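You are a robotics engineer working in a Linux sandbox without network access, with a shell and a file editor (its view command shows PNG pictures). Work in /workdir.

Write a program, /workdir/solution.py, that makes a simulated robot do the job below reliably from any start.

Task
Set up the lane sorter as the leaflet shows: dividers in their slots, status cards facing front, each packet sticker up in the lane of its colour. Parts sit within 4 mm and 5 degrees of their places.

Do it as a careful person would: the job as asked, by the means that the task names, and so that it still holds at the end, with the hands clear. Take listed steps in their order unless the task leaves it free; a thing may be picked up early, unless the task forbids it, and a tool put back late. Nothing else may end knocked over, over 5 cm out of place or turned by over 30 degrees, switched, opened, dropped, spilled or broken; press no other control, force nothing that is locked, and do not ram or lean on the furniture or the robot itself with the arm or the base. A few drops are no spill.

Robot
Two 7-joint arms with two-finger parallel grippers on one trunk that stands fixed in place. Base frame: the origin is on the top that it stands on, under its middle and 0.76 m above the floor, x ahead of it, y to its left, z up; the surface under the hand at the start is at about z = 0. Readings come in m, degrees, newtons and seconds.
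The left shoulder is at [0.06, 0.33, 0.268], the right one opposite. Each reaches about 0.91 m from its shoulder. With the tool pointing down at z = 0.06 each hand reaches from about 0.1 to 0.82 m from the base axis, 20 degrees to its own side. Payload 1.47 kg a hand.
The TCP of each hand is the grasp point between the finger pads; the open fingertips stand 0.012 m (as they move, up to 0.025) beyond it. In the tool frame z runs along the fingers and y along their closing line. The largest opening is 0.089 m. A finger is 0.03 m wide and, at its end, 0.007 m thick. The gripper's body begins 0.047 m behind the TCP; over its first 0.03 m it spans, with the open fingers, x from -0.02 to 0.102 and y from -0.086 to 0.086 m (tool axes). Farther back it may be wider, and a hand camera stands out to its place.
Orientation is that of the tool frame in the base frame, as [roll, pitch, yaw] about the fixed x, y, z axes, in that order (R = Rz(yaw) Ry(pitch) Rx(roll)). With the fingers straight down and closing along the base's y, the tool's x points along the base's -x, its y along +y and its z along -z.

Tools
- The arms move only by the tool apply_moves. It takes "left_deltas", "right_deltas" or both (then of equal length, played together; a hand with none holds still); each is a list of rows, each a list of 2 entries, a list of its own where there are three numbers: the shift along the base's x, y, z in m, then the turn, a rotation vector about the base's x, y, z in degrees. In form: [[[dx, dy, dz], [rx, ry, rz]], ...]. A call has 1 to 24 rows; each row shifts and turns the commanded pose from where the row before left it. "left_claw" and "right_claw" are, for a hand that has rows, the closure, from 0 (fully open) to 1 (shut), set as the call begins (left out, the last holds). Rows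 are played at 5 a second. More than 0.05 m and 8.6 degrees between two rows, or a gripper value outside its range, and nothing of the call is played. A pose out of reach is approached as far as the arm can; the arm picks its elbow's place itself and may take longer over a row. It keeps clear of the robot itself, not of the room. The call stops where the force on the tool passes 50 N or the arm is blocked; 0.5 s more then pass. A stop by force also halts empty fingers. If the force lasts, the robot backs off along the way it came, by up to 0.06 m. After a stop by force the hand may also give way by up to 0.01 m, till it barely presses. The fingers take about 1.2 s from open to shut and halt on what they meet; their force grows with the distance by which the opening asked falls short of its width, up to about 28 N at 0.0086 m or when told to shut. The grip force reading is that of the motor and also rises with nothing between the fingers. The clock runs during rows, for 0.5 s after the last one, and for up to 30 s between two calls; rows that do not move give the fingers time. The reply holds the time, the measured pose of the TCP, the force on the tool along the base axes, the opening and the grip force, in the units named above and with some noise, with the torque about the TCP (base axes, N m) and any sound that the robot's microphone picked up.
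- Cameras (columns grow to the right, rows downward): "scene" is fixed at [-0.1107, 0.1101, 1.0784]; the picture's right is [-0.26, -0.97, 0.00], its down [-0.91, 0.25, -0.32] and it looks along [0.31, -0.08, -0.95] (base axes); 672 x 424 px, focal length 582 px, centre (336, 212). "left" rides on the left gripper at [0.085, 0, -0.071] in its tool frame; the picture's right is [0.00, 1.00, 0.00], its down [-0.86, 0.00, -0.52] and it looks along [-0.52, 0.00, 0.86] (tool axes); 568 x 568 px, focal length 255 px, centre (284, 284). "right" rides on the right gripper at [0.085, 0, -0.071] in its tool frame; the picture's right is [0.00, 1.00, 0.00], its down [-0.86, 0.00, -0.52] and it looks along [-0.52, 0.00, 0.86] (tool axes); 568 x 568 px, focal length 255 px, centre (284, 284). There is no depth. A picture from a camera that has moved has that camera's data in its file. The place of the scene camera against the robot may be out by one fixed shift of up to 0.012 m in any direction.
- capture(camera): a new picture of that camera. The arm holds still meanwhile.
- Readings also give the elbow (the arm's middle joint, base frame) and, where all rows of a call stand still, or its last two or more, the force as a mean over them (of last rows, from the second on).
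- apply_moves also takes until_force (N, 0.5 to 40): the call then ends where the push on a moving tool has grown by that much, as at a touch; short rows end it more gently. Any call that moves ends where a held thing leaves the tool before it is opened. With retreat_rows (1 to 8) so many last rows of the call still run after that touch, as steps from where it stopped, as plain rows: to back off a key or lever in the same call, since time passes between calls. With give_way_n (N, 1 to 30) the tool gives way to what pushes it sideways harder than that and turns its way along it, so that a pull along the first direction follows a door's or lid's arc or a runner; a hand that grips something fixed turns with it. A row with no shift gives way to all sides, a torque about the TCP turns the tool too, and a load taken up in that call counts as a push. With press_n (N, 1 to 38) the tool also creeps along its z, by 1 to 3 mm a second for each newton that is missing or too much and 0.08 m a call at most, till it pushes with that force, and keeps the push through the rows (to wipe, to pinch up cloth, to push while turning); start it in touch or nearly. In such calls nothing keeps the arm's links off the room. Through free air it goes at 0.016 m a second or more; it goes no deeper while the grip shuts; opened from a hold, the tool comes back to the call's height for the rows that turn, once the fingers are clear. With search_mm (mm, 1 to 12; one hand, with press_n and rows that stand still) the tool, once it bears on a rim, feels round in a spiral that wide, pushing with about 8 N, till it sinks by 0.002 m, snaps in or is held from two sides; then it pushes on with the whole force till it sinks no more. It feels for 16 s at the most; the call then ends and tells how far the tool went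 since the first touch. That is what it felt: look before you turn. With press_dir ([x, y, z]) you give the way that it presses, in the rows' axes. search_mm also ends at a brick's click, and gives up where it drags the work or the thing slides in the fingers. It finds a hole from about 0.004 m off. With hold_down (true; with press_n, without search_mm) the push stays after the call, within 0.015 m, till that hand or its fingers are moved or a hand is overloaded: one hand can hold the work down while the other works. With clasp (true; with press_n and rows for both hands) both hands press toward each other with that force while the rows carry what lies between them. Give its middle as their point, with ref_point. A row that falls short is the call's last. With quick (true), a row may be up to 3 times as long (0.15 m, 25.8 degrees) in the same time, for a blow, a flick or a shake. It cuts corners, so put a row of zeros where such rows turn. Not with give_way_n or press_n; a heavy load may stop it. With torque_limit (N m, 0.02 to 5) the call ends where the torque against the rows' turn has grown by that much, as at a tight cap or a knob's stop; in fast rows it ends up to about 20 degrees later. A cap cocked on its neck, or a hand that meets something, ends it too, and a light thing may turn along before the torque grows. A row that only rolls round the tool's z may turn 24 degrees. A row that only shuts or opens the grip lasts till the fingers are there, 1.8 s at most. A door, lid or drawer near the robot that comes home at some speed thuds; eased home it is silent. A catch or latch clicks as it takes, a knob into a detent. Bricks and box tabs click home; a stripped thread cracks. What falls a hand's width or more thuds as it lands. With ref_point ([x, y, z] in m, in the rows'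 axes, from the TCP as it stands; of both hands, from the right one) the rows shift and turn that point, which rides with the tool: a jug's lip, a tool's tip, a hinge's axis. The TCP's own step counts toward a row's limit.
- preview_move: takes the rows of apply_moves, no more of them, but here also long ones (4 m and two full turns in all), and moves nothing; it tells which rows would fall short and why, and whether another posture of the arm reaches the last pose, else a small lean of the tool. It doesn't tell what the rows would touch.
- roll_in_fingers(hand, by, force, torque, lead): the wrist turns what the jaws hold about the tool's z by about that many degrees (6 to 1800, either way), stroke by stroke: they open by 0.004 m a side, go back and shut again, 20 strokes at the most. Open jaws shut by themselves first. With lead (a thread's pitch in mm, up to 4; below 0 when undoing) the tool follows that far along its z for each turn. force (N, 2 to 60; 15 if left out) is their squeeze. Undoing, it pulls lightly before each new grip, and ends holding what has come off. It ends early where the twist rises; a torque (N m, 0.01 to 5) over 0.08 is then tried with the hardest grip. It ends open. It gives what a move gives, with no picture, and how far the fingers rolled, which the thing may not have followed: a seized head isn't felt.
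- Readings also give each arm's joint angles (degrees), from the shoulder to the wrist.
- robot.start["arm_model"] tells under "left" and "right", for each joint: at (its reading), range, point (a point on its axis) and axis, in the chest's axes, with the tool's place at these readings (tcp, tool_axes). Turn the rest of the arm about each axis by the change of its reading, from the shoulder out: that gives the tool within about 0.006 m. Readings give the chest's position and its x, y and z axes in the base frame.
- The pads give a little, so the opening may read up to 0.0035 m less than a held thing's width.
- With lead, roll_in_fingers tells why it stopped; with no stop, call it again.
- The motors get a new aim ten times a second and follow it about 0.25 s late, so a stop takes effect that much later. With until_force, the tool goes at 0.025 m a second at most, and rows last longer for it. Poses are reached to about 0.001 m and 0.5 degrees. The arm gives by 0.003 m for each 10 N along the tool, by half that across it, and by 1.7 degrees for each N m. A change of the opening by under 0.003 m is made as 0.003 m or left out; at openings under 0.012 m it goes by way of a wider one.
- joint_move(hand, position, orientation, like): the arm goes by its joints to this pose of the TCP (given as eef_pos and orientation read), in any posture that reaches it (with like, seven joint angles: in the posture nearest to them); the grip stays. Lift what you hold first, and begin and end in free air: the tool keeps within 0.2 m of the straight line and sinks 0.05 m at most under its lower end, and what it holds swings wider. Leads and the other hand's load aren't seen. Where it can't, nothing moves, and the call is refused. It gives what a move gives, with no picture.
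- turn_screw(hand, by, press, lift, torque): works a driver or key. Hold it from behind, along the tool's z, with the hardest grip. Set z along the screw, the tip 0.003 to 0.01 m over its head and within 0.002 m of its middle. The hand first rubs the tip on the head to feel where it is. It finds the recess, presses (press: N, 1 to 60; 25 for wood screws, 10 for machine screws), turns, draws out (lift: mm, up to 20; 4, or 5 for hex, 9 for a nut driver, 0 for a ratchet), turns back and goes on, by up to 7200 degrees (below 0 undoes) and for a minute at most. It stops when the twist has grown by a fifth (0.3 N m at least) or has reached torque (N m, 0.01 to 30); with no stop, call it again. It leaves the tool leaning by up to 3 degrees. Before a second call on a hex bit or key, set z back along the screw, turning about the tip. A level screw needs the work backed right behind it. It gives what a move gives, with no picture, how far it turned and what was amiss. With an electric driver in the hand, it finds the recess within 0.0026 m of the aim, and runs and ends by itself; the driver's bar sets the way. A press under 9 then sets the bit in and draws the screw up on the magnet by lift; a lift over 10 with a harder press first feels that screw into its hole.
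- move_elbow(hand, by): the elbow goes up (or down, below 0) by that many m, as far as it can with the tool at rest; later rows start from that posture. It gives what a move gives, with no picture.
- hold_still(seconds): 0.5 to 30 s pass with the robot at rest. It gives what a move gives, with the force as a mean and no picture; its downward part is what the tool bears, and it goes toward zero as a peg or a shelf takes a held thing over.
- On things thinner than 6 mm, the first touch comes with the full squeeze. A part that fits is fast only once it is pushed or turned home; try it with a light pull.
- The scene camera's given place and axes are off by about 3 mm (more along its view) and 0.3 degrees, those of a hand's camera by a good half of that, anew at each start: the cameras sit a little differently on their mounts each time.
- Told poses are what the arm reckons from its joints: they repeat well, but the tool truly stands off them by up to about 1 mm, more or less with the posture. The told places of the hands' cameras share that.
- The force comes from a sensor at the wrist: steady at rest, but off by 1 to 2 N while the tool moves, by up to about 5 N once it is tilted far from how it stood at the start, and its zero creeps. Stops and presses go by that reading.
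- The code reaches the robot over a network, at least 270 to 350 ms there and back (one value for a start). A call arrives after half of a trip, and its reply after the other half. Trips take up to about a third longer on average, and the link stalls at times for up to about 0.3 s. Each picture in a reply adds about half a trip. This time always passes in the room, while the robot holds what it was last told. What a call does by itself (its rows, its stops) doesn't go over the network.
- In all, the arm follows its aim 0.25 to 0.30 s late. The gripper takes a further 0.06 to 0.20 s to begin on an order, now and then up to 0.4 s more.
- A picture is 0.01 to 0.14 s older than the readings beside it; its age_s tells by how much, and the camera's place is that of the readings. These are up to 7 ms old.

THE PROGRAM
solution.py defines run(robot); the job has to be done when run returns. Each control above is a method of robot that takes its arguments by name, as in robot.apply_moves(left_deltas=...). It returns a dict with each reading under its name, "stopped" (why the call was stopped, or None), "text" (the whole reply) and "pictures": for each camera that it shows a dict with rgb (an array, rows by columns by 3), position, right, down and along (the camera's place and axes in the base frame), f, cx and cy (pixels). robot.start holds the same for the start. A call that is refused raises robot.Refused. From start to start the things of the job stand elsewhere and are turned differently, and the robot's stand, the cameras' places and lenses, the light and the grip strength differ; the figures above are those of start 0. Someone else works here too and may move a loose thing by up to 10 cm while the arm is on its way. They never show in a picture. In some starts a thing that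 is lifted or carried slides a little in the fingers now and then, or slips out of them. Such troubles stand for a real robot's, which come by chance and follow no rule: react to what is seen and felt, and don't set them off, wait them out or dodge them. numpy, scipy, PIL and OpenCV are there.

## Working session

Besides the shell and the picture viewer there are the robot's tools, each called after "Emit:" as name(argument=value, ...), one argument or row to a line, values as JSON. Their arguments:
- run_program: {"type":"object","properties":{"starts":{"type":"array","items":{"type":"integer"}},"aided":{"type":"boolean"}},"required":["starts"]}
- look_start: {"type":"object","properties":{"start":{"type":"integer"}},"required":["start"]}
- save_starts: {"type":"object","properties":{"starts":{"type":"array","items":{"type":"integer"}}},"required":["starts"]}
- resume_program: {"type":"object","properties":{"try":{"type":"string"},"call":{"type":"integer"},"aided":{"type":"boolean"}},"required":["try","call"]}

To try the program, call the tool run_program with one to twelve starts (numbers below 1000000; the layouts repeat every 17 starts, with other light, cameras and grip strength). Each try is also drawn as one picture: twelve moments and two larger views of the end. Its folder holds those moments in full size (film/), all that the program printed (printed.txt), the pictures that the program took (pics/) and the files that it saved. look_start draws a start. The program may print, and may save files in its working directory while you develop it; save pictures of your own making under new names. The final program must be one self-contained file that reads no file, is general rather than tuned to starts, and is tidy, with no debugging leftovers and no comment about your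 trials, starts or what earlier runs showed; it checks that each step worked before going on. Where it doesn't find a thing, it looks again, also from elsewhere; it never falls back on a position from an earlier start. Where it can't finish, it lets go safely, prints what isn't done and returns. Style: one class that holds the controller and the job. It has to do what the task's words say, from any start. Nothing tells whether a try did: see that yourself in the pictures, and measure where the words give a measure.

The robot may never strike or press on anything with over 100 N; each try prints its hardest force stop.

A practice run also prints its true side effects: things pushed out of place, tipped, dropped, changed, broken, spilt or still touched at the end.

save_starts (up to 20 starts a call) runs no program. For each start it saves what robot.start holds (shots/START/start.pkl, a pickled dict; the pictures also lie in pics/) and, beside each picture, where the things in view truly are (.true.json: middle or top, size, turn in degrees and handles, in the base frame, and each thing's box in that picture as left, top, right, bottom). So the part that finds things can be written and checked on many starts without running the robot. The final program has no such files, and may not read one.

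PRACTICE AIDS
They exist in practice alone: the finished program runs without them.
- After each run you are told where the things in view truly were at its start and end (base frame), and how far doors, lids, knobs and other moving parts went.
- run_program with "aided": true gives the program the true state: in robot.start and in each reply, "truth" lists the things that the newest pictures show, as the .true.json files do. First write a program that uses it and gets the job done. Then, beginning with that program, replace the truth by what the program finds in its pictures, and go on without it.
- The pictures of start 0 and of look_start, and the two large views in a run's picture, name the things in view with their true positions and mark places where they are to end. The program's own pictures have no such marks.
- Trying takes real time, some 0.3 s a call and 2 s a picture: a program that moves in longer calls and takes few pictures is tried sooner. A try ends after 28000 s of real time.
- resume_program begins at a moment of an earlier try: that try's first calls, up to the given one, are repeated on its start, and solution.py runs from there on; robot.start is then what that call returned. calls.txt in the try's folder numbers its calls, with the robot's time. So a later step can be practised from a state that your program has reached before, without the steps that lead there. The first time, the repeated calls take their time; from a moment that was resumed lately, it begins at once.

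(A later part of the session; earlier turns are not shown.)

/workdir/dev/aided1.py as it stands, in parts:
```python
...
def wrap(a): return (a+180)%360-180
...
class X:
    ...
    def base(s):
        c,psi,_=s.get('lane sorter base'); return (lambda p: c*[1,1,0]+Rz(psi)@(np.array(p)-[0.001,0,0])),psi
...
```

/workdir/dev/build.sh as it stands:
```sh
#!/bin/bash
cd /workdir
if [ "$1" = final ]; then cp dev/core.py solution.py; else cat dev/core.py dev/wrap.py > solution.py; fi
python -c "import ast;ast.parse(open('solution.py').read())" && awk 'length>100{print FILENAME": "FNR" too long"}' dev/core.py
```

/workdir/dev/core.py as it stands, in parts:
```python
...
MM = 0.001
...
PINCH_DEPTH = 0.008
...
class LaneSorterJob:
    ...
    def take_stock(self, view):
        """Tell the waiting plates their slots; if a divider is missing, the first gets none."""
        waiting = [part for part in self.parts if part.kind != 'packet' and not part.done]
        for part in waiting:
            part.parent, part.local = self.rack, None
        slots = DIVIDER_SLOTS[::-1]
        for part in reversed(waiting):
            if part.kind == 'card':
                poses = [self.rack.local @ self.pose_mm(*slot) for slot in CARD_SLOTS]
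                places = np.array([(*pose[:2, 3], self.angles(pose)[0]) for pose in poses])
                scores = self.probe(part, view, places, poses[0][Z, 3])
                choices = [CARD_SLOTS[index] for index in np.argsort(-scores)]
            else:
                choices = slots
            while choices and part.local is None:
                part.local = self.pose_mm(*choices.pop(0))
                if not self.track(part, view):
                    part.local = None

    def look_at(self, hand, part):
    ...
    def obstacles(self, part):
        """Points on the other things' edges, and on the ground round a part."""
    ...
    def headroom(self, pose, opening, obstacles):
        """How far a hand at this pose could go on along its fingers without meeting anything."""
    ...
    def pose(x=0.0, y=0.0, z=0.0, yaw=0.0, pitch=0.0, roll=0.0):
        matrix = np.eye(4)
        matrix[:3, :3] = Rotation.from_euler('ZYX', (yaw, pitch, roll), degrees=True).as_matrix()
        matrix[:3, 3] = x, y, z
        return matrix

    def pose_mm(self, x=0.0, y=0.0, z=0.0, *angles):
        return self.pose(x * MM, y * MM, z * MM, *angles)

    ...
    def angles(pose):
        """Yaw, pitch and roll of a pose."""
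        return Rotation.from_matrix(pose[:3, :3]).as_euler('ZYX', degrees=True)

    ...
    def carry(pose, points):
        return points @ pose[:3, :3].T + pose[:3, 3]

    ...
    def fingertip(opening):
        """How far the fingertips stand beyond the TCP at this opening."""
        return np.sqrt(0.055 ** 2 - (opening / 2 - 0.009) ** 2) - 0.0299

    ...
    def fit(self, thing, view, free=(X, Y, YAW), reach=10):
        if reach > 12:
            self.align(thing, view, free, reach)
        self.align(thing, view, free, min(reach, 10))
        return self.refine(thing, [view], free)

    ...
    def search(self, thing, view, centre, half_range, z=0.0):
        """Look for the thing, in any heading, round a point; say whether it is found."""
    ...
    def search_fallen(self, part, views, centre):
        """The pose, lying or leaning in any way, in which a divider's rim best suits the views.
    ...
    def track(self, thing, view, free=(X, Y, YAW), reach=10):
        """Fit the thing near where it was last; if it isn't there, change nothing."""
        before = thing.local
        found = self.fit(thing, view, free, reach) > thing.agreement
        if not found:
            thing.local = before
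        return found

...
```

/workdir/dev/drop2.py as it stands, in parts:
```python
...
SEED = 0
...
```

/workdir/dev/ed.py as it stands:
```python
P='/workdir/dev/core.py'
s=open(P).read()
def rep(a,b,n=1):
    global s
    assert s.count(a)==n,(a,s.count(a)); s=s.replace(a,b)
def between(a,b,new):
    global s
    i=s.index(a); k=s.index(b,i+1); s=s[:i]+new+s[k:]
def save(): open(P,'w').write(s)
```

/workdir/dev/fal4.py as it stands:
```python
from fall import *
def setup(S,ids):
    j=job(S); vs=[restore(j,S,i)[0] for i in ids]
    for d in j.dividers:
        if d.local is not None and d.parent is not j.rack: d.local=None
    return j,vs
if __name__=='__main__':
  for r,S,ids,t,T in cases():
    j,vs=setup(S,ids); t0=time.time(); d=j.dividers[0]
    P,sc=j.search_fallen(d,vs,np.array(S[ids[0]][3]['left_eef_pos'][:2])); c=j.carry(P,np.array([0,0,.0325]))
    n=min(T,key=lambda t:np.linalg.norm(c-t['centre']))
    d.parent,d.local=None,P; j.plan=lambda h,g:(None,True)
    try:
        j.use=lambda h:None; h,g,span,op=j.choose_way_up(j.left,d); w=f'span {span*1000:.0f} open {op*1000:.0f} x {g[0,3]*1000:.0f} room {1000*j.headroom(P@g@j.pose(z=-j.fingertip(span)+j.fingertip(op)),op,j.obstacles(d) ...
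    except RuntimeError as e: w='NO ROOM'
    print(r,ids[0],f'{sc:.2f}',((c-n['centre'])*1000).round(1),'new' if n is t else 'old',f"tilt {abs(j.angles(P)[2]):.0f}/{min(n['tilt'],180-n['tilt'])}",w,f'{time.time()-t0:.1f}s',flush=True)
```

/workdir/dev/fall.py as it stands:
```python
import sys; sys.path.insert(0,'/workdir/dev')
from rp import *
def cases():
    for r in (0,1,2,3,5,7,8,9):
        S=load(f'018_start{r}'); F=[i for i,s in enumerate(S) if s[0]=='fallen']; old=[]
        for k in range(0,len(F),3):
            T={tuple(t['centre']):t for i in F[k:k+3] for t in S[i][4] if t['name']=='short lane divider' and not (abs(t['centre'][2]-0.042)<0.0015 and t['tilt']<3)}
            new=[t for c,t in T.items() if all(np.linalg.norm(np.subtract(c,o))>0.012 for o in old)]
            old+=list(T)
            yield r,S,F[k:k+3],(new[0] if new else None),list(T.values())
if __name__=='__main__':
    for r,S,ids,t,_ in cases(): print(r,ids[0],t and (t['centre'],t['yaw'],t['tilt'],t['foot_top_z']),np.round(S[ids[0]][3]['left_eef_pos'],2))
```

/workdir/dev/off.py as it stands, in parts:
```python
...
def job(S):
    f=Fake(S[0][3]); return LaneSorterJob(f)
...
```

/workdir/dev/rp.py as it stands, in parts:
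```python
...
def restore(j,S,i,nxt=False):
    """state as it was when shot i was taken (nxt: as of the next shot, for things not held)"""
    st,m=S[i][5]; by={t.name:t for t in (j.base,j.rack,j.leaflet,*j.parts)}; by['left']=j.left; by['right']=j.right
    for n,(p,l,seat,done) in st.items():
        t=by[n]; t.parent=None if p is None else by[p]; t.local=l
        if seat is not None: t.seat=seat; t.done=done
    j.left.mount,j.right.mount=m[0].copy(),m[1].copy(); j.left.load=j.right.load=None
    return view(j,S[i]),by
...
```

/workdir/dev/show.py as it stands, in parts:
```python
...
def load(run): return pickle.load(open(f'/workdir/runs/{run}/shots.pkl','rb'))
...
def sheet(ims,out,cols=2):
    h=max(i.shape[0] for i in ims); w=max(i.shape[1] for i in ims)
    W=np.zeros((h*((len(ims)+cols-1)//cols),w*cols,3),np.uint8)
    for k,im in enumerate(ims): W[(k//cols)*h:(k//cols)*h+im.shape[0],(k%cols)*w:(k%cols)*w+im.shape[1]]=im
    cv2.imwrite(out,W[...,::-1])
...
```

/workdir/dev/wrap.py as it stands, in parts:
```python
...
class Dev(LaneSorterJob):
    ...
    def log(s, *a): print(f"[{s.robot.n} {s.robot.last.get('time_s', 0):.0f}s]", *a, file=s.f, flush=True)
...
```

```bash
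cd /workdir; for r in 2 7 3; do echo == $r; sed -n '/DROP divider 3/,$p' runs/020_start$r/log.txt | grep -E 'fit.*divider 3 (0\.[4-9]|1)|> check|< check|> pick|> take_stock' | head -9 | cut -c1-130; done
```

```text
== 2
[308 510s]   > take_stock 
[312 514s]   > take_stock 
[316 520s]   > take_stock 
[316 520s]      fit #56 divider 3 0.62 d [  0.3 -12.9   0.    0.7   0.    0. ] err [ 15.  222.7  13.5] -4.9
[316 520s]   > pick left divider 3
[330 542s]   > take_stock 
[334 546s]   > take_stock 
[338 551s]   > take_stock 
[338 551s]      fit #61 divider 3 0.62 d [  0.4 -13.2   0.    1.2   0.    0. ] err [ 17.  221.7  13.5] -4.4
== 7
[296 440s]   > take_stock 
[300 444s]   > take_stock 
[304 449s]   > take_stock 
[304 449s]      fit #51 divider 3 0.64 d [ -0.  -10.5   0.   -0.9   0.    0. ] err [-35.7 310.   -5.5] 3.5
[304 449s]   > pick left divider 3
[318 470s]   > take_stock 
[322 474s]   > take_stock 
[326 479s]   > take_stock 
[326 479s]      fit #56 divider 3 0.63 d [ -0.  -10.7   0.   -1.1   0.    0. ] err [-37.  309.5  -5.5] 3.4
== 3
[293 483s]   > take_stock 
[297 488s]   > take_stock 
[301 493s]   > take_stock 
[301 493s]      fit #53 divider 3 0.62 d [  0.  -10.6   0.   -0.4   0.    0. ] err [ 24.9 213.6 -27.5] -33.7
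[301 493s]   > pick left divider 3
[315 515s]   > take_stock 
[319 520s]   > take_stock 
[323 526s]   > take_stock 
[323 526s]      fit #58 divider 3 0.64 d [ 0.  -9.8  0.  -0.4  0.   0. ] err [ 25.9 213.7 -27.5] -33.3
```

```bash
cd /workdir; python - <<'E'
import glob,re,numpy as np
D=[];C=[]
for f in glob.glob('runs/01[3457]_*/log.txt'):
    on=False
    for l in open(f):
        if '> take_stock' in l: on=True
        elif on and ' fit #' in l:
            m=re.search(r'fit #\d+ (.*?) (\d\.\d\d) d \[(.*?)\]',l); d=[float(x) for x in m[3].split()]
            if float(m[2])>0.5: (D if 'div' in m[1] else C).append((abs(d[1] if 'div' in m[1] else d[0]),f[5:17]))
        else: on=False
print(len(D),sorted(D)[-6:]); print(len(C),sorted(C)[-6:])
E
cd dev; python - <<'E'
import ed; from ed import *
rep("""                part.local = self.pose_mm(*choices.pop(0))
                if not self.track(part, view):
                    part.local = None
""","""                slot = part.local = self.pose_mm(*choices.pop(0))
                seen = self.track(part, view)
                aside = (part.local - slot)[:3, 3] @ part.grips[0][:3, Y]
                if not seen or abs(aside) > 0.006:
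                    part.local = None
""")
save()
E
cat > mk.sh <<'E'
#!/bin/bash
# mk.sh seed lo hi
cd /workdir; dev/build.sh; cat dev/core.py dev/wrap.py dev/drop2.py > solution.py
sed -i "s/for _ in range(8):/for _ in range(5):/; s/^SEED = 0/SEED = $1/; s/LO, HI = .*/LO, HI = $2, $3/" solution.py
E
cat > dl.sh <<'E'
#!/bin/bash
for r in /workdir/runs/$1*; do echo == $(basename $r); grep -E 'DROP|fallen #|way |in hand|FINAL|^\[[0-9]* [0-9]*s\]   +! (pick|place|take_up|find_fallen|locate)' $r/log.txt | grep -v 'slipped out' | sed 's/  */ /g; s/ [0-9]*s\]/]/' | cut -c1-120; done
E
chmod +x mk.sh dl.sh; ./mk.sh 1 0.0 1.0
```

```text
152 [(0.5, '017_start63/'), (0.6, '017_start41/'), (0.6, '017_start63/'), (0.7, '017_start41/'), (0.7, '017_start41/'), (0.8, '017_start41/')]
340 [(1.4, '013_start23/'), (1.4, '017_start72/'), (1.5, '017_start62/'), (1.5, '017_start63/'), (1.5, '017_start72/'), (3.1, '017_start62/')]
```

Emit:
run_program(
  starts=[0,1,4,5,8,9],
  aided=true,
)

```text
start 0: the program ran to its end; ended at 674 s after 437 calls; force stops 0; side effects: none; picture: runs/021_start0/film.png
truly, at the start (base frame, m): lane sorter base middle [0.199, -0.021, 0.053], turned -92.0 degrees; short lane divider middle [0.301, 0.411, 0.042], turned -90.0 degrees; short lane divider middle [0.3, 0.366, 0.042], turned -90.0 degrees; short lane divider middle [0.3, 0.321, 0.042], turned -90.0 degrees; yellow status card middle [0.275, 0.248, 0.039], turned -90.0 degrees; blue status card middle [0.375, 0.247, 0.039], turned -90.0 degrees; green status card middle [0.225, 0.248, 0.039], turned -90.0 degrees; red status card middle [0.325, 0.247, 0.039], turned -90.0 degrees; yellow-stickered packet middle [0.404, -0.418, 0.024], turned -83.0 degrees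; blue-stickered packet middle [0.238, -0.353, 0.02], turned -83.0 degrees; green-stickered packet middle [0.249, -0.438, 0.022], turned -83.0 degrees; red-stickered packet middle [0.393, -0.333, 0.027], turned -83.0 degrees; lane sorter leaflet middle [0.504, -0.038, 0.133], turned -92.0 degrees; divider rack middle [0.3, 0.316, 0.014], turned -90.0 degrees; status card middle [0.602, 0.378, 0.033], turned -91.0 degrees; left end divider middle [0.445, 0.494, 0.045], turned -91.0 degrees
truly, at the end (base frame, m): lane sorter base middle [0.199, -0.021, 0.053], turned -92.0 degrees; short lane divider middle [0.2, 0.074, 0.047], turned 88.0 degrees; short lane divider middle [0.197, -0.021, 0.047], turned -92.0 degrees; short lane divider middle [0.194, -0.116, 0.047], turned -92.0 degrees; yellow status card middle [0.275, 0.243, 0.039], turned -90.0 degrees; blue status card middle [0.375, 0.247, 0.039], turned -90.0 degrees; green status card middle [0.225, 0.243, 0.039], turned -90.0 degrees; red status card middle [0.325, 0.246, 0.039], turned -90.0 degrees; yellow-stickered packet middle [0.404, -0.418, 0.024], turned -83.0 degrees; blue-stickered packet middle [0.238, -0.353, 0.02], turned -83.0 degrees; green-stickered packet middle [0.249, -0.438, 0.022], turned -83.0 degrees; red-stickered packet middle [0.393, -0.333, 0.027], turned -83.0 degrees; lane sorter leaflet middle [0.504, -0.038, 0.133], turned -92.0 degrees; tall carton middle [0.319, 0.749, 0.143], turned -97.0 degrees; divider rack middle [0.3, 0.316, 0.014], turned -90.0 degrees; left end divider middle [0.445, 0.494, 0.045], turned -91.0 degrees
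Lanes from left to right: yellow, blue, green, red
The divider 1: it slipped out of the fingers.
The divider 1: it is not to be found.
The divider 2: it slipped out of the fingers.
The divider 2 did not come to rest in its seat; lifting it again.
The divider 3: it slipped out of the fingers.

start 1: the program ran to its end; ended at 703 s after 453 calls; force stops 0; side effects: none; picture: runs/021_start1/film.png
truly, at the start (base frame, m): lane sorter base middle [0.241, -0.033, 0.053], turned -101.0 degrees; short lane divider middle [0.257, 0.411, 0.042], turned -89.0 degrees; short lane divider middle [0.258, 0.366, 0.042], turned -89.0 degrees; short lane divider middle [0.258, 0.321, 0.042], turned -89.0 degrees; yellow status card middle [0.234, 0.248, 0.039], turned -89.0 degrees; blue status card middle [0.334, 0.249, 0.039], turned -89.0 degrees; green status card middle [0.184, 0.248, 0.039], turned -89.0 degrees; red status card middle [0.284, 0.249, 0.039], turned -89.0 degrees; yellow-stickered packet middle [0.403, -0.432, 0.024], turned -91.0 degrees; blue-stickered packet middle [0.249, -0.342, 0.02], turned -91.0 degrees; green-stickered packet middle [0.247, -0.428, 0.022], turned -91.0 degrees; red-stickered packet middle [0.405, -0.346, 0.027], turned -91.0 degrees; lane sorter leaflet middle [0.513, -0.041, 0.133], turned -93.0 degrees; packet tray middle [0.326, -0.387, 0.007], turned -91.0 degrees; divider rack middle [0.258, 0.316, 0.014], turned -89.0 degrees; crumpled green bag middle [0.74, -0.334, 0.03], turned -104.0 degrees
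truly, at the end (base frame, m): lane sorter base middle [0.241, -0.033, 0.053], turned -101.0 degrees; short lane divider middle [0.258, 0.06, 0.047], turned -101.0 degrees; short lane divider middle [0.241, -0.033, 0.047], turned 79.0 degrees; short lane divider middle [0.222, -0.126, 0.047], turned 79.0 degrees; yellow status card middle [0.234, 0.248, 0.039], turned -89.0 degrees; blue status card middle [0.334, 0.248, 0.039], turned -89.0 degrees; green status card middle [0.184, 0.247, 0.039], turned -89.0 degrees; red status card middle [0.284, 0.248, 0.039], turned -89.0 degrees; yellow-stickered packet middle [0.403, -0.432, 0.024], turned -91.0 degrees; blue-stickered packet middle [0.249, -0.342, 0.02], turned -91.0 degrees; green-stickered packet middle [0.247, -0.428, 0.022], turned -91.0 degrees; red-stickered packet middle [0.405, -0.346, 0.027], turned -91.0 degrees; lane sorter leaflet middle [0.513, -0.041, 0.133], turned -93.0 degrees; divider rack middle [0.258, 0.316, 0.014], turned -89.0 degrees; status card middle [0.388, -0.585, 0.033], turned -90.0 degrees; status card middle [0.188, -0.585, 0.033], turned -90.0 degrees
Lanes from left to right: yellow, blue, green, red
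The divider 1: it slipped out of the fingers.
The divider 1: it slipped out of the fingers.
The divider 1: it slipped out of the fingers.
The divider 1 did not come to rest in its seat; lifting it again.
The divider 2: it slipped out of the fingers.
The divider 2 did not come to rest in its seat; lifting it again.
The divider 3: it slipped out of the fingers.

start 4: the program ran to its end; ended at 317 s after 209 calls; force stops 0; side effects: none; picture: runs/021_start4/film.png
truly, at the start (base frame, m): lane sorter base middle [0.259, -0.1, 0.053], turned -81.0 degrees; short lane divider middle [0.381, 0.358, 0.042], turned -91.0 degrees; short lane divider middle [0.38, 0.313, 0.042], turned -91.0 degrees; short lane divider middle [0.38, 0.268, 0.042], turned -91.0 degrees; yellow status card middle [0.353, 0.196, 0.039], turned -91.0 degrees; blue status card middle [0.453, 0.194, 0.039], turned -91.0 degrees; green status card middle [0.303, 0.196, 0.039], turned -91.0 degrees; red status card middle [0.403, 0.195, 0.039], turned -91.0 degrees; yellow-stickered packet middle [0.484, -0.472, 0.024], turned -90.0 degrees; blue-stickered packet middle [0.329, -0.385, 0.02], turned -90.0 degrees; green-stickered packet middle [0.328, -0.471, 0.022], turned -90.0 degrees; red-stickered packet middle [0.485, -0.386, 0.027], turned -90.0 degrees; divider rack middle [0.38, 0.263, 0.014], turned -91.0 degrees; lane sorter leaflet middle [0.571, -0.093, 0.133], turned -92.0 degrees; left end divider middle [0.495, 0.444, 0.045], turned -91.0 degrees; packet tray middle [0.407, -0.428, 0.007], turned -90.0 degrees
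truly, at the end (base frame, m): lane sorter base middle [0.259, -0.1, 0.053], turned -81.0 degrees; short lane divider middle [0.381, 0.358, 0.042], turned -91.0 degrees; short lane divider middle [0.38, 0.313, 0.042], turned -91.0 degrees; short lane divider middle [0.434, -0.028, 0.002], turned -175.0 degrees; yellow status card middle [0.353, 0.196, 0.039], turned -91.0 degrees; blue status card middle [0.453, 0.194, 0.039], turned -91.0 degrees; green status card middle [0.303, 0.196, 0.039], turned -91.0 degrees; red status card middle [0.403, 0.195, 0.039], turned -91.0 degrees; yellow-stickered packet middle [0.484, -0.472, 0.024], turned -90.0 degrees; blue-stickered packet middle [0.329, -0.385, 0.02], turned -90.0 degrees; green-stickered packet middle [0.328, -0.471, 0.022], turned -90.0 degrees; red-stickered packet middle [0.485, -0.386, 0.027], turned -90.0 degrees; lane sorter leaflet middle [0.571, -0.093, 0.133], turned -92.0 degrees; divider rack middle [0.38, 0.263, 0.014], turned -91.0 degrees; status card middle [0.238, -0.635, 0.033], turned -90.0 degrees; in-progress sign stand middle [0.299, -0.635, 0.026], turned -90.0 degrees
Lanes from left to right: yellow, blue, green, red
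The divider 1: it slipped out of the fingers.
The divider 1: there is no room to take it up.
The divider 1: there is no room to take it up.
The divider 1: there is no room to take it up.
The divider 1: there is no room to take it up.
Stopped the divider 1 will not go to its seat

start 5: the program ran to its end; ended at 435 s after 294 calls; force stops 0; side effects: none; picture: runs/021_start5/film.png
truly, at the start (base frame, m): lane sorter base middle [0.359, 0.014, 0.053], turned -98.0 degrees; short lane divider middle [0.34, 0.455, 0.042], turned -90.0 degrees; short lane divider middle [0.34, 0.41, 0.042], turned -90.0 degrees; short lane divider middle [0.34, 0.365, 0.042], turned -90.0 degrees; yellow status card middle [0.315, 0.292, 0.039], turned -90.0 degrees; blue status card middle [0.415, 0.292, 0.039], turned -90.0 degrees; green status card middle [0.265, 0.292, 0.039], turned -90.0 degrees; red status card middle [0.365, 0.292, 0.039], turned -90.0 degrees; yellow-stickered packet middle [0.465, -0.353, 0.024], turned -90.0 degrees; blue-stickered packet middle [0.309, -0.268, 0.02], turned -90.0 degrees; green-stickered packet middle [0.309, -0.354, 0.022], turned -90.0 degrees; red-stickered packet middle [0.465, -0.267, 0.027], turned -90.0 degrees; divider rack middle [0.34, 0.36, 0.014], turned -90.0 degrees; lane sorter leaflet middle [0.598, 0.031, 0.133], turned -90.0 degrees; status card middle [0.652, 0.428, 0.033], turned -91.0 degrees; left end divider middle [0.495, 0.544, 0.045], turned -91.0 degrees
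truly, at the end (base frame, m): lane sorter base middle [0.359, 0.014, 0.053], turned -98.0 degrees; short lane divider middle [0.34, 0.455, 0.042], turned -90.0 degrees; short lane divider middle [0.362, 0.044, 0.035], turned -95.0 degrees; short lane divider middle [0.345, -0.08, 0.047], turned 82.0 degrees; yellow status card middle [0.315, 0.292, 0.039], turned -90.0 degrees; blue status card middle [0.415, 0.292, 0.039], turned -90.0 degrees; green status card middle [0.265, 0.292, 0.039], turned -90.0 degrees; red status card middle [0.365, 0.292, 0.039], turned -90.0 degrees; yellow-stickered packet middle [0.465, -0.353, 0.024], turned -90.0 degrees; blue-stickered packet middle [0.309, -0.268, 0.02], turned -90.0 degrees; green-stickered packet middle [0.309, -0.354, 0.022], turned -90.0 degrees; red-stickered packet middle [0.465, -0.267, 0.027], turned -90.0 degrees; lane sorter leaflet middle [0.598, 0.031, 0.133], turned -90.0 degrees; status card middle [0.238, -0.535, 0.033], turned -90.0 degrees; divider rack middle [0.34, 0.36, 0.014], turned -90.0 degrees; in-progress sign stand middle [0.299, -0.535, 0.026], turned -90.0 degrees
Lanes from left to right: yellow, blue, green, red
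The divider 1: it slipped out of the fingers.
The divider 2: it slipped out of the fingers.
The divider 2: there is no room to take it up.
The divider 2: there is no room to take it up.
The divider 2: there is no room to take it up.
The divider 2: there is no room to take it up.
Stopped the divider 2 will not go to its seat

start 8: the program ran to its end; ended at 795 s after 564 calls; force stops 0; side effects: none; picture: runs/021_start8/film.png
truly, at the start (base frame, m): lane sorter base middle [0.265, 0.018, 0.053], turned -136.0 degrees; short lane divider middle [0.34, 0.463, 0.042], turned -90.0 degrees; short lane divider middle [0.34, 0.418, 0.042], turned -90.0 degrees; short lane divider middle [0.34, 0.373, 0.042], turned -90.0 degrees; yellow status card middle [0.316, 0.299, 0.039], turned -90.0 degrees; blue status card middle [0.416, 0.3, 0.039], turned -90.0 degrees; green status card middle [0.266, 0.299, 0.039], turned -90.0 degrees; red status card middle [0.366, 0.3, 0.039], turned -90.0 degrees; yellow-stickered packet middle [0.411, -0.383, 0.024], turned -89.0 degrees; blue-stickered packet middle [0.254, -0.299, 0.02], turned -89.0 degrees; green-stickered packet middle [0.255, -0.385, 0.022], turned -89.0 degrees; red-stickered packet middle [0.41, -0.297, 0.027], turned -89.0 degrees; lane sorter leaflet middle [0.593, 0.002, 0.133], turned -91.0 degrees; divider rack middle [0.34, 0.368, 0.014], turned -90.0 degrees; packet tray middle [0.332, -0.341, 0.007], turned -89.0 degrees
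truly, at the end (base frame, m): lane sorter base middle [0.265, 0.018, 0.053], turned -136.0 degrees; short lane divider middle [0.142, 0.249, 0.002], turned -67.0 degrees; short lane divider middle [0.264, 0.019, 0.047], turned -136.0 degrees; short lane divider middle [0.195, -0.047, 0.047], turned -136.0 degrees; yellow status card middle [0.316, 0.299, 0.039], turned -89.0 degrees; blue status card middle [0.416, 0.3, 0.039], turned -89.0 degrees; green status card middle [0.266, 0.298, 0.039], turned -89.0 degrees; red status card middle [0.366, 0.299, 0.039], turned -89.0 degrees; yellow-stickered packet middle [0.411, -0.383, 0.024], turned -89.0 degrees; blue-stickered packet middle [0.254, -0.299, 0.02], turned -89.0 degrees; green-stickered packet middle [0.255, -0.385, 0.022], turned -89.0 degrees; red-stickered packet middle [0.41, -0.297, 0.027], turned -89.0 degrees; status card middle [0.238, -0.535, 0.033], turned -90.0 degrees; in-progress sign stand middle [0.299, -0.535, 0.026], turned -90.0 degrees; status card middle [0.438, -0.535, 0.033], turned -90.0 degrees; tall carton middle [0.367, 0.795, 0.143], turned -97.0 degrees
Lanes from left to right: yellow, blue, green, red
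The divider 1: it slipped out of the fingers.
The divider 1: the grip missed.
The divider 2: it slipped out of the fingers.
The divider 3: it slipped out of the fingers.
The divider 3: there is no room to take it up.
The divider 3: there is no room to take it up.
The divider 3: there is no room to take it up.
The divider 3: there is no room to take it up.
Stopped the divider 3 will not go to its seat

start 9: the program ran to its end; ended at 295 s after 204 calls; force stops 0; side effects: none; picture: runs/021_start9/film.png
truly, at the start (base frame, m): lane sorter base middle [0.271, 0.013, 0.053], turned 123.0 degrees; short lane divider middle [0.34, 0.455, 0.042], turned -90.0 degrees; short lane divider middle [0.34, 0.41, 0.042], turned -90.0 degrees; short lane divider middle [0.34, 0.365, 0.042], turned -90.0 degrees; yellow status card middle [0.315, 0.292, 0.039], turned -90.0 degrees; blue status card middle [0.415, 0.292, 0.039], turned -90.0 degrees; green status card middle [0.265, 0.292, 0.039], turned -90.0 degrees; red status card middle [0.365, 0.292, 0.039], turned -90.0 degrees; yellow-stickered packet middle [0.463, -0.357, 0.024], turned -90.0 degrees; blue-stickered packet middle [0.307, -0.271, 0.02], turned -90.0 degrees; green-stickered packet middle [0.307, -0.357, 0.022], turned -90.0 degrees; red-stickered packet middle [0.463, -0.271, 0.027], turned -90.0 degrees; divider rack middle [0.34, 0.36, 0.014], turned -90.0 degrees; status card middle [0.652, 0.428, 0.033], turned -91.0 degrees; left end divider middle [0.495, 0.544, 0.045], turned -91.0 degrees; lane sorter leaflet middle [0.581, 0.035, 0.133], turned -87.0 degrees
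truly, at the end (base frame, m): lane sorter base middle [0.271, 0.013, 0.053], turned 123.0 degrees; short lane divider middle [0.34, 0.455, 0.042], turned -90.0 degrees; short lane divider middle [0.34, 0.41, 0.042], turned -90.0 degrees; short lane divider middle [0.232, 0.12, 0.024], turned -147.0 degrees; yellow status card middle [0.315, 0.292, 0.039], turned -90.0 degrees; blue status card middle [0.415, 0.292, 0.039], turned -90.0 degrees; green status card middle [0.265, 0.292, 0.039], turned -90.0 degrees; red status card middle [0.365, 0.292, 0.039], turned -90.0 degrees; yellow-stickered packet middle [0.463, -0.357, 0.024], turned -90.0 degrees; blue-stickered packet middle [0.307, -0.271, 0.02], turned -90.0 degrees; green-stickered packet middle [0.307, -0.357, 0.022], turned -90.0 degrees; red-stickered packet middle [0.463, -0.271, 0.027], turned -90.0 degrees; divider rack middle [0.34, 0.36, 0.014], turned -90.0 degrees; lane sorter leaflet middle [0.581, 0.035, 0.133], turned -87.0 degrees; status card middle [0.238, -0.535, 0.033], turned -90.0 degrees; in-progress sign stand middle [0.299, -0.535, 0.026], turned -90.0 degrees
Lanes from left to right: yellow, blue, green, red
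The divider 1: it slipped out of the fingers.
The divider 1: there is no room to take it up.
The divider 1: there is no room to take it up.
The divider 1: there is no room to take it up.
The divider 1: there is no room to take it up.
Stopped the divider 1 will not go to its seat
```

```bash
cd /workdir; dev/dl.sh 021 | grep -v -E 'no room' | awk '/^==/{n=0} /DROP/{n=0} /fallen #/{n++; if(n>4)next} {print}'
```

```text
== 021_start0
[65] DROP divider 1 0.25
[100] fallen #18 0.39 [100.6 215.1 33.8] [-178.2 0. 0.1] err [-1.5 -0. 0.8]
[112] fallen #21 0.39 [100.7 214.9 34. ] [ 1.4 0. -0.4] err [ 1.8 -0.2 1. ]
[124] fallen #24 0.45 [ 99. 215.4 32.6] [2.6 0. 0.9] err [-0.2 0.5 -0.4]
[124] ! find_fallen it is not to be found
[158] fallen #32 0.39 [ 99.4 214.7 32.3] [1.1 0. 0.2] err [ 0.2 -0.3 -0.7]
[175] way left span 3 open 17 x -45
[228] DROP divider 2 0.58
[264] fallen #49 0.79 [-129.3 185.1 19.4] [123. 8.3 77.6] err [-0.3 0.5 -0.4]
[276] fallen #52 0.70 [-129.6 185.2 18.2] [123. 7.9 77.8] err [ 0.1 -0.6 -1.1]
[278] way left span 65 open 79 x -50
[306] in hand err [ 1. -0.3 -0.6] 179.6
[353] DROP divider 3 0.22
[391] fallen #69 0.76 [ 71.5 340.5 27.5] [ 3.6 0. 90. ] err [ 0.4 -1.5 0.5]
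[393] way left span 65 open 79 x 20
[419] in hand err [-0.4 0.2 -0.2] 0.3
[437] FINAL d1:[0.7 0.1 0. ] 0.0 d2:[1. 0.1 0. ] 0.0 d3:[1.3 0. 0. ] -180.0
== 021_start1
[91] DROP divider 1 0.5
[127] fallen #23 0.70 [-26.7 93.3 32.7] [11.7 10.7 90. ] err [-1.1 0.5 -0.5]
[129] way left span 65 open 79 x -50
[178] fallen #32 0.68 [-16.8 92.4 32.7] [ 16. 11.4 -85.6] err [ 0.2 -1.8 0.8]
[190] fallen #35 0.71 [-17.3 92.7 32. ] [16.3 11.7 90. ] err [-0.1 1. -0.9]
[202] fallen #38 0.71 [-17.6 92.5 32.3] [16.5 10.6 90. ] err [-0.4 1.2 -0.8]
[204] way left span 65 open 79 x -50
[230] in hand err [-0.8 1. 0.6] -0.2
[278] DROP divider 2 0.98
[314] fallen #55 0.72 [-19.2 -14.3 32. ] [-3.3 11.2 90. ] err [-0.8 0.8 -0.3]
[316] way left span 65 open 79 x -50
[344] in hand err [0.6 0.9 0.1] 0.3
[391] DROP divider 3 0.8
[426] fallen #72 0.61 [-23.6 155.3 55.8] [-177.1 -7.1 -0.7] err [-0.8 0.2 0.9]
[428] way left span 3 open 17 x 0
[453] FINAL d1:[-0.1 -0.1 0. ] -180.0 d2:[-1. 0. 0.] -180.0 d3:[0.1 0.5 0. ] 0.0
== 021_start4
[65] DROP divider 1 0.37
[98] fallen #18 0.75 [186. 44.3 1.5] [75.3 0. 90. ] err [ 0.1 -0.5 0.6]
[110] fallen #21 0.84 [185.3 43.9 1.2] [74.9 0. 90. ] err [-0.1 -0.8 0.4]
[142] fallen #29 0.84 [185.5 44.4 1.6] [75.3 0. 90. ] err [ 0.1 -0.4 0.4]
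[177] fallen #37 0.84 [185.2 44.7 0.8] [75.1 -0. 90. ] err [ 0.3 -1.2 0.1]
== 021_start5
[65] DROP divider 1 0.47
[98] fallen #18 0.63 [ -8.8 121.1 29.7] [-171.1 -11.1 90. ] err [-0.3 -0.2 -0.3]
[100] way left span 65 open 79 x 50
[126] in hand err [0.1 0.2 0.3] 0.1
[165] DROP divider 2 0.78
[198] fallen #35 0.45 [-0.2 29.5 35. ] [-176.8 0. -52.6] err [0.5 0.6 0.8]
[230] fallen #43 0.44 [-3.1 29.7 34.8] [ 2.9 0. 53. ] err [-3.4 -0.6 0.5]
[262] fallen #51 0.46 [-2.9 29.6 33.1] [-177.2 0. -53.9] err [ 2.8 2. -0.5]
[294] fallen #59 0.45 [ 0.5 29.7 34.5] [-176.9 0. -53.4] err [-0.5 0.9 0.5]
== 021_start8
[67] DROP divider 1 0.99
[103] fallen #18 0.73 [ -20.2 -137.9 21.3] [-175.6 -5.2 90. ] err [ 0.9 -2.7 -0.7]
[115] fallen #21 0.72 [ -19.7 -137.9 21.7] [-175.5 -5.7 90. ] err [ 0.5 -2.4 -1. ]
[117] way left span 65 open 71 x 20
[128] ! take_up the grip missed
[167] fallen #30 0.73 [ -19.8 -137.7 21.7] [-175.7 -5.8 90. ] err [ 0.5 -2.4 -0.5]
[169] way left span 65 open 71 x 20
[198] in hand err [ 1. -0.1 0.4] 0.2
[237] DROP divider 2 0.01
[272] fallen #47 0.59 [-247.3 302.9 42.3] [45.8 0. 0.1] err [ 0.1 -0.3 0.3]
[274] way left span 3 open 17 x 0
[319] DROP divider 3 0.7
[352] fallen #61 0.64 [-250.8 71.7 0.5] [71.6 0. 90. ] err [-1.3 -1.5 0. ]
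[364] fallen #64 0.76 [-250.1 71.3 0.7] [71.1 0. 90. ] err [-0.3 -1.3 0.8]
[422] fallen #72 0.76 [-250.3 71.8 1.5] [71.5 -0. 90. ] err [-0.2 -0.5 1. ]
[480] fallen #80 0.76 [-250.4 71.6 0.5] [71. 0. 90.] err [-0.2 -1.5 0.8]
== 021_start9
[66] DROP divider 1 0.84
[102] fallen #18 0.66 [ -25.6 -110.2 23.8] [-130.4 -3.9 84.5] err [ 1.1 -0.4 0.9]
[136] fallen #26 0.65 [ -25.5 -110.3 24.3] [-130.2 -3.4 84. ] err [1. 0.2 0.6]
[170] fallen #34 0.66 [ -25.3 -110.1 23.4] [-130.3 -3.7 83.9] err [ 0.6 -0.7 0.6]
[204] fallen #42 0.66 [ -25.5 -110.3 23.5] [-130.5 -3.5 84. ] err [ 0.4 -0.6 0.5]
```

```bash
cd /workdir/dev; cat > fal5.py <<'E'
from fal4 import *
ims=[]
for r,i in eval(sys.argv[1]):
    S=load(r); j=job(S); vs=[restore(j,S,k)[0] for k in (i,i+1,i+2)]; d=[x for x in j.dividers if x.local is None][0]
    P,sc=j.search_fallen(d,vs,np.array(S[i][3]['left_eef_pos'][:2])); d.parent,d.local=None,P; O=j.obstacles(d)
    rise=j.fingertip(d.height)+d.width/2-PINCH_DEPTH; out=[]
    for along,yaw,roll in product((50,35,20,5),(0,180),(90,-90)):
        g=P@j.pose(0,0,d.height/2,yaw,0,roll)@j.pose(-along*MM,0,rise)
        if g[Z,Z]<0.3: continue
        op=0.071; q=g@j.pose(z=-j.fingertip(.065)+j.fingertip(op))
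        h=np.array([j.headroom(q,op,c) for c in np.array_split(O,400)]); c=np.array_split(O,400)[h.argmin()]; p=c[np.argmin([j.headroom(q,op,x[None]) for x in c])]
        out.append(f'{h.min()*1000:.0f}@{(j.carry(np.linalg.inv(q),p)*1000).round().astype(int).tolist()}z{p[2]*1000:.0f}')
    print(r,round(sc,2),*out)
    im=np.ascontiguousarray(gam(S[i+1][2]['rgb'],0.8)); ims.append(np.ascontiguousarray(im[:400,50:520][::-1,::-1]))
sheet(ims,'/workdir/view/a.png',4)
E
python fal5.py "[('021_start4',21),('021_start5',35),('021_start8',64),('021_start9',18)]"; grep PREVIEW ../runs/021_start8/log.txt | tail -26 | cut -c12-200 | awk 'NR%6==1'
```

```text
021_start4 0.84 -45@[-100, 60, 92]z105 -13@[14, 40, -5]z8 -10@[15, -44, -5]z8 -13@[15, 42, -5]z8 -13@[12, -43, -5]z8 -13@[16, 43, -5]z8 -13@[-3, -43, -5]z8 -13@[13, 43, -5]z8
021_start5 0.45 -18@[-17, 54, 36]z40 -72@[-44, -57, 119]z105 -14@[-2, 43, -4]z14 -72@[-59, -57, 119]z105 -14@[-13, 44, -4]z14 -72@[-74, -57, 119]z105 -14@[16, 43, -5]z14 -72@[-89, -57, 119]z105
021_start8 0.76 -5@[-16, -42, -13]z0 -9@[-66, 41, 56]z69 -5@[-15, -37, -13]z0 -9@[-81, 41, 56]z69 -5@[-16, -43, -13]z0 -9@[-96, 41, 56]z69 -5@[-17, -41, -13]z0 -5@[-9, 41, -13]z0
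021_start9 0.66 -47@[-16, 70, 78]z102 -21@[-15, -46, 14]z49 -35@[-60, 58, 82]z105 -17@[10, 44, -1]z40 -35@[-75, 58, 82]z105 -17@[-5, 44, -1]z40 -35@[-90, 58, 82]z105 -17@[-16, 44, -1]z40
PREVIEW right hand would fall short: row 2, 3 (row 2: the arm would meet the other arm; short by 0.019 m and 0.0 degrees; no clear posture reaches the last pose from here; it does with the 
PREVIEW left hand would fall short: row 2, 3 (row 2: the arm would meet the robot's body; short by 0.048 m and 0.0 degrees; no clear posture reaches the last pose from here)
PREVIEW left hand would fall short: row 2, 3 (row 2: the arm would meet the robot's body; short by 0.036 m and 0.0 degrees; no clear posture reaches the last pose from here)
PREVIEW right hand would fall short: row 4, 5 (row 4: the arm would meet the other arm; short by 0.047 m and 0.0 degrees; no clear posture reaches the last pose from here; it does with the 
PREVIEW right hand would fall short: row 2, 3 (row 2: the arm would meet the other arm; short by 0.02 m and 0.0 degrees; no clear posture reaches the last pose from here; it does with the t
```

View /workdir/view/a.png

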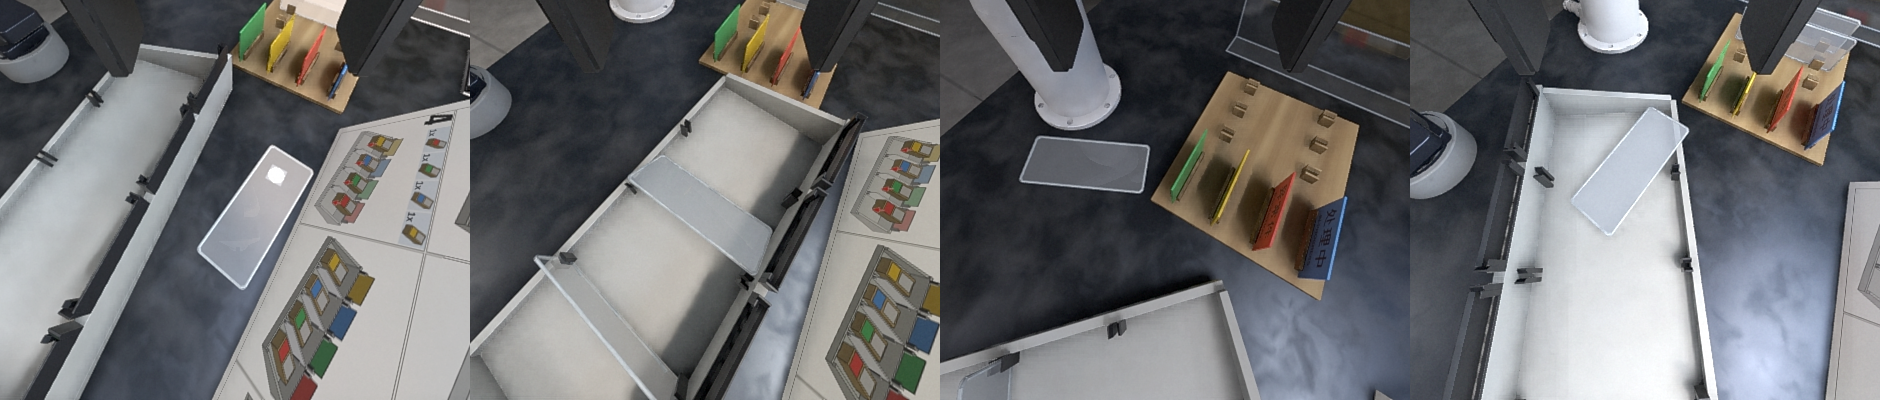

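```bash
cd /workdir; for r in 021_start0 021_start1; do grep -A12 'in hand' runs/$r/log.txt | grep -E 'in hand|fit|stopped|> check' | sed 's/  */ /g; s/q \[.*ez//' | cut -c1-150; done | head -40; sed -n '/DROP divider 1/,/in hand/p' runs/021_start1/log.txt | grep -B3 'slipped' | sed 's/  */ /g; s/q \[.*ez//' | cut -c1-170 | tail -6
```

```text
[306 478s] in hand err [ 1. -0.3 -0.6] 179.6
[311 487s] fit #58 sorter base 1.00 d [-0.2 0.7 0. -0.1 0. 0. ] err [-0.5 -0.1 -0.5] 0.0
[315 494s] go r [ 198. -21. 74. -182. 0. 0.] off [-0.8 0.6 62.2] gap 2.7 F [ 0.2 -0.6 -0.2]  0.55 [ -4 -31] stopped in row 10 (right hand): the force 
[319 497s] fit #59 sorter base 1.00 d [-0.1 -0.2 0. 0. 0. 0. ] err [-0.6 -0.3 -0.5] 0.1
[323 505s] go r [ 196. -21. 74. -182. 0. 0.] off [-0.5 -0.3 6.4] gap 2.7 F [ 0. -0.3 -0.1]  0.56 [ 0 -29] stopped in row 21 (right hand): the force on
[419 647s] in hand err [-0.4 0.2 -0.2] 0.3
[424 656s] fit #75 sorter base 0.99 d [-1. 0.5 0. -0.2 0. 0. ] err [-1.3 -0.1 -0.5] 0.1
[428 664s] go r [ 230. 73. 76. -182. 0. 0.] off [-0.8 0.1 5.6] gap 2.7 F [ 0.5 -0.7 0.3]  0.55 [ 11 -25] stopped in row 21 (right hand): the force on 
[430 666s] fit #76 sorter base 0.99 d [ 0.7 -0.3 0. -0. 0. 0. ] err [-0.6 -0.4 -0.5] 0.1
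[431 668s] > check right divider 3
[230 367s] in hand err [-0.8 1. 0.6] -0.2
[236 377s] fit #44 sorter base 0.99 d [ 4.5 -0.6 0. -0.8 0. 0. ] err [ 4.7 -0.1 -0.5] -0.9
[240 384s] go r [ 223. -126. 76. -192. 0. 0.] off [-0.3 0.4 49. ] gap 2.9 F [-0.5 0. -0.7]  0.53 [ -5 -39] stopped in row 13 (right hand): the force o
[244 387s] fit #45 sorter base 1.00 d [-0.3 -0.1 0. 0. 0. 0. ] err [ 4.4 -0.2 -0.5] -0.8
[248 396s] go r [ 222. -126. 76. -192. 0. 0.] off [-0.1 -0.7 5. ] gap 3.1 F [ 0.6 -0.1 -0.4]  0.55 [ -2 -37] stopped in row 21 (right hand): the force
[344 544s] in hand err [0.6 0.9 0.1] 0.3
[350 554s] fit #61 sorter base 0.99 d [ 2.1 1. 0. -0.6 0. 0. ] err [ 2. 1.7 -0.5] -0.7
[354 561s] go r [ 244. -32. 75. -192. 0. 0.] off [-0.2 0.6 64. ] gap 2.9 F [-1.1 0.1 0.4]  0.56 [ 6 -36] stopped in row 10 (right hand): the force on 
[358 564s] fit #62 sorter base 1.00 d [ 0.1 -0.1 0. 0. 0. 0. ] err [ 2.1 1.6 -0.5] -0.7
[362 572s] go r [ 242. -32. 75. -192. 0. 0.] off [-0.8 -1.2 8.4] gap 3.1 F [ 0. -0.8 -0.4]  0.56 [ 7 -32] stopped in row 21 (right hand): the force on
[139 212s] > hand_over left divider 1
[141 214s] go l [192. 64. 220. 0. 11. -0.] off [-0.4 0. 0.3] gap 61.9 F [ 0.4 -0.1 -0.2]  0.55 [ 4 43] heard: thud
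[142 214s] go l [260. 64. 220. 0. 11. -0.] off [-59.2 -0.3 0.6] gap 52.8 F [ 0.1 -0.1 -0.2]  0.55 [ 4 43] stopped in row 1 (left hand): the held thing left the tool; the 
[142 214s] ! hand_over it slipped out of the fingers
[142 214s] ! take_up it slipped out of the fingers
```

```bash
cd /workdir; python - <<'E'
import sys; sys.path.insert(0,'dev')
from rp import *
S=load('021_start1'); j=job(S)
for i in (37,40,41,43,44,45,46,47,48,60,61,62,63):
    v,by=restore(j,S,i); b=j.base.local; a=j.fit(j.base,v); T=[t for t in S[i][4] if t['name']=='lane sorter base']
    print(i,S[i][1],round(a,2),(b[:2,3]*1000).round(1),(j.base.local[:2,3]*1000).round(1),j.angles(j.base.local)[0].round(1),T and (T[0]['centre'],T[0]['yaw']),np.round(S[i][3][S[i][1]+'_joint angles']))
E
```

```text
37 left 0.97 [239.8 -32.5] [240.2 -32.4] -11.1 ([0.241, -0.033, 0.053], -101.0) [ 63. -22.  -6. 135.  -2.  67. -91.]
40 left 0.97 [240.  -32.5] [240.2 -32.4] -11.1 ([0.241, -0.033, 0.053], -101.0) [ 66. -34. -14. 143.  -8.  70. -92.]
41 left 1.0 [240.2 -32.4] [241.  -32.5] -11.0 ([0.241, -0.033, 0.053], -101.0) [  81.   -8.  -23.  158.   11.   34. -125.]
43 right 1.0 [240.2 -32.4] [238.3 -31.1] -11.7 ([0.241, -0.033, 0.053], -101.0) [  92.  -64.  -52.  158.  -28.   36. -116.]
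44 right 0.99 [240.2 -32.4] [244.6 -33.9] -11.9 ([0.241, -0.033, 0.053], -101.0) [ 37. -45.  12. 154.   9.  70.  54.]
45 right 1.0 [244.6 -33.9] [244.3 -33.9] -11.8 ([0.241, -0.033, 0.053], -101.0) [ 36. -44.  13. 154.  10.  70.  54.]
46 right 1.0 [244.3 -33.9] [243.4 -33.4] -11.8 ([0.241, -0.033, 0.053], -101.0) [ 34. -32.  20. 146.  12.  65.  57.]
47 left 0.72 [243.4 -33.4] [240.9 -32.8] -10.9 ([0.241, -0.033, 0.053], -101.0) [ 26. -62. -14. 161. -13.  80.  22.]
48 left 0.94 [243.4 -33.4] [240.2 -36.2] -11.1 ([0.241, -0.033, 0.053], -101.0) [ 15. -59. -31. 175. -30.  63.  13.]
60 right 1.0 [240.1 -32.2] [238.3 -30.7] -11.8 ([0.241, -0.033, 0.053], -101.0) [ 103.  -76.  -58.  155.  -47.   46. -102.]
61 right 0.99 [240.1 -32.2] [242.4 -31.6] -11.7 ([0.241, -0.033, 0.053], -101.0) [ 73. -24. -13. 141.  -6.  62.  74.]
62 right 1.0 [242.4 -31.6] [242.4 -31.7] -11.7 ([0.241, -0.033, 0.053], -101.0) [ 70. -23. -11. 141.  -5.  62.  74.]
63 right 1.0 [242.4 -31.7] [241.8 -31.5] -11.6 ([0.241, -0.033, 0.053], -101.0) [ 67. -12.  -5. 131.  -1.  61.  74.]
```

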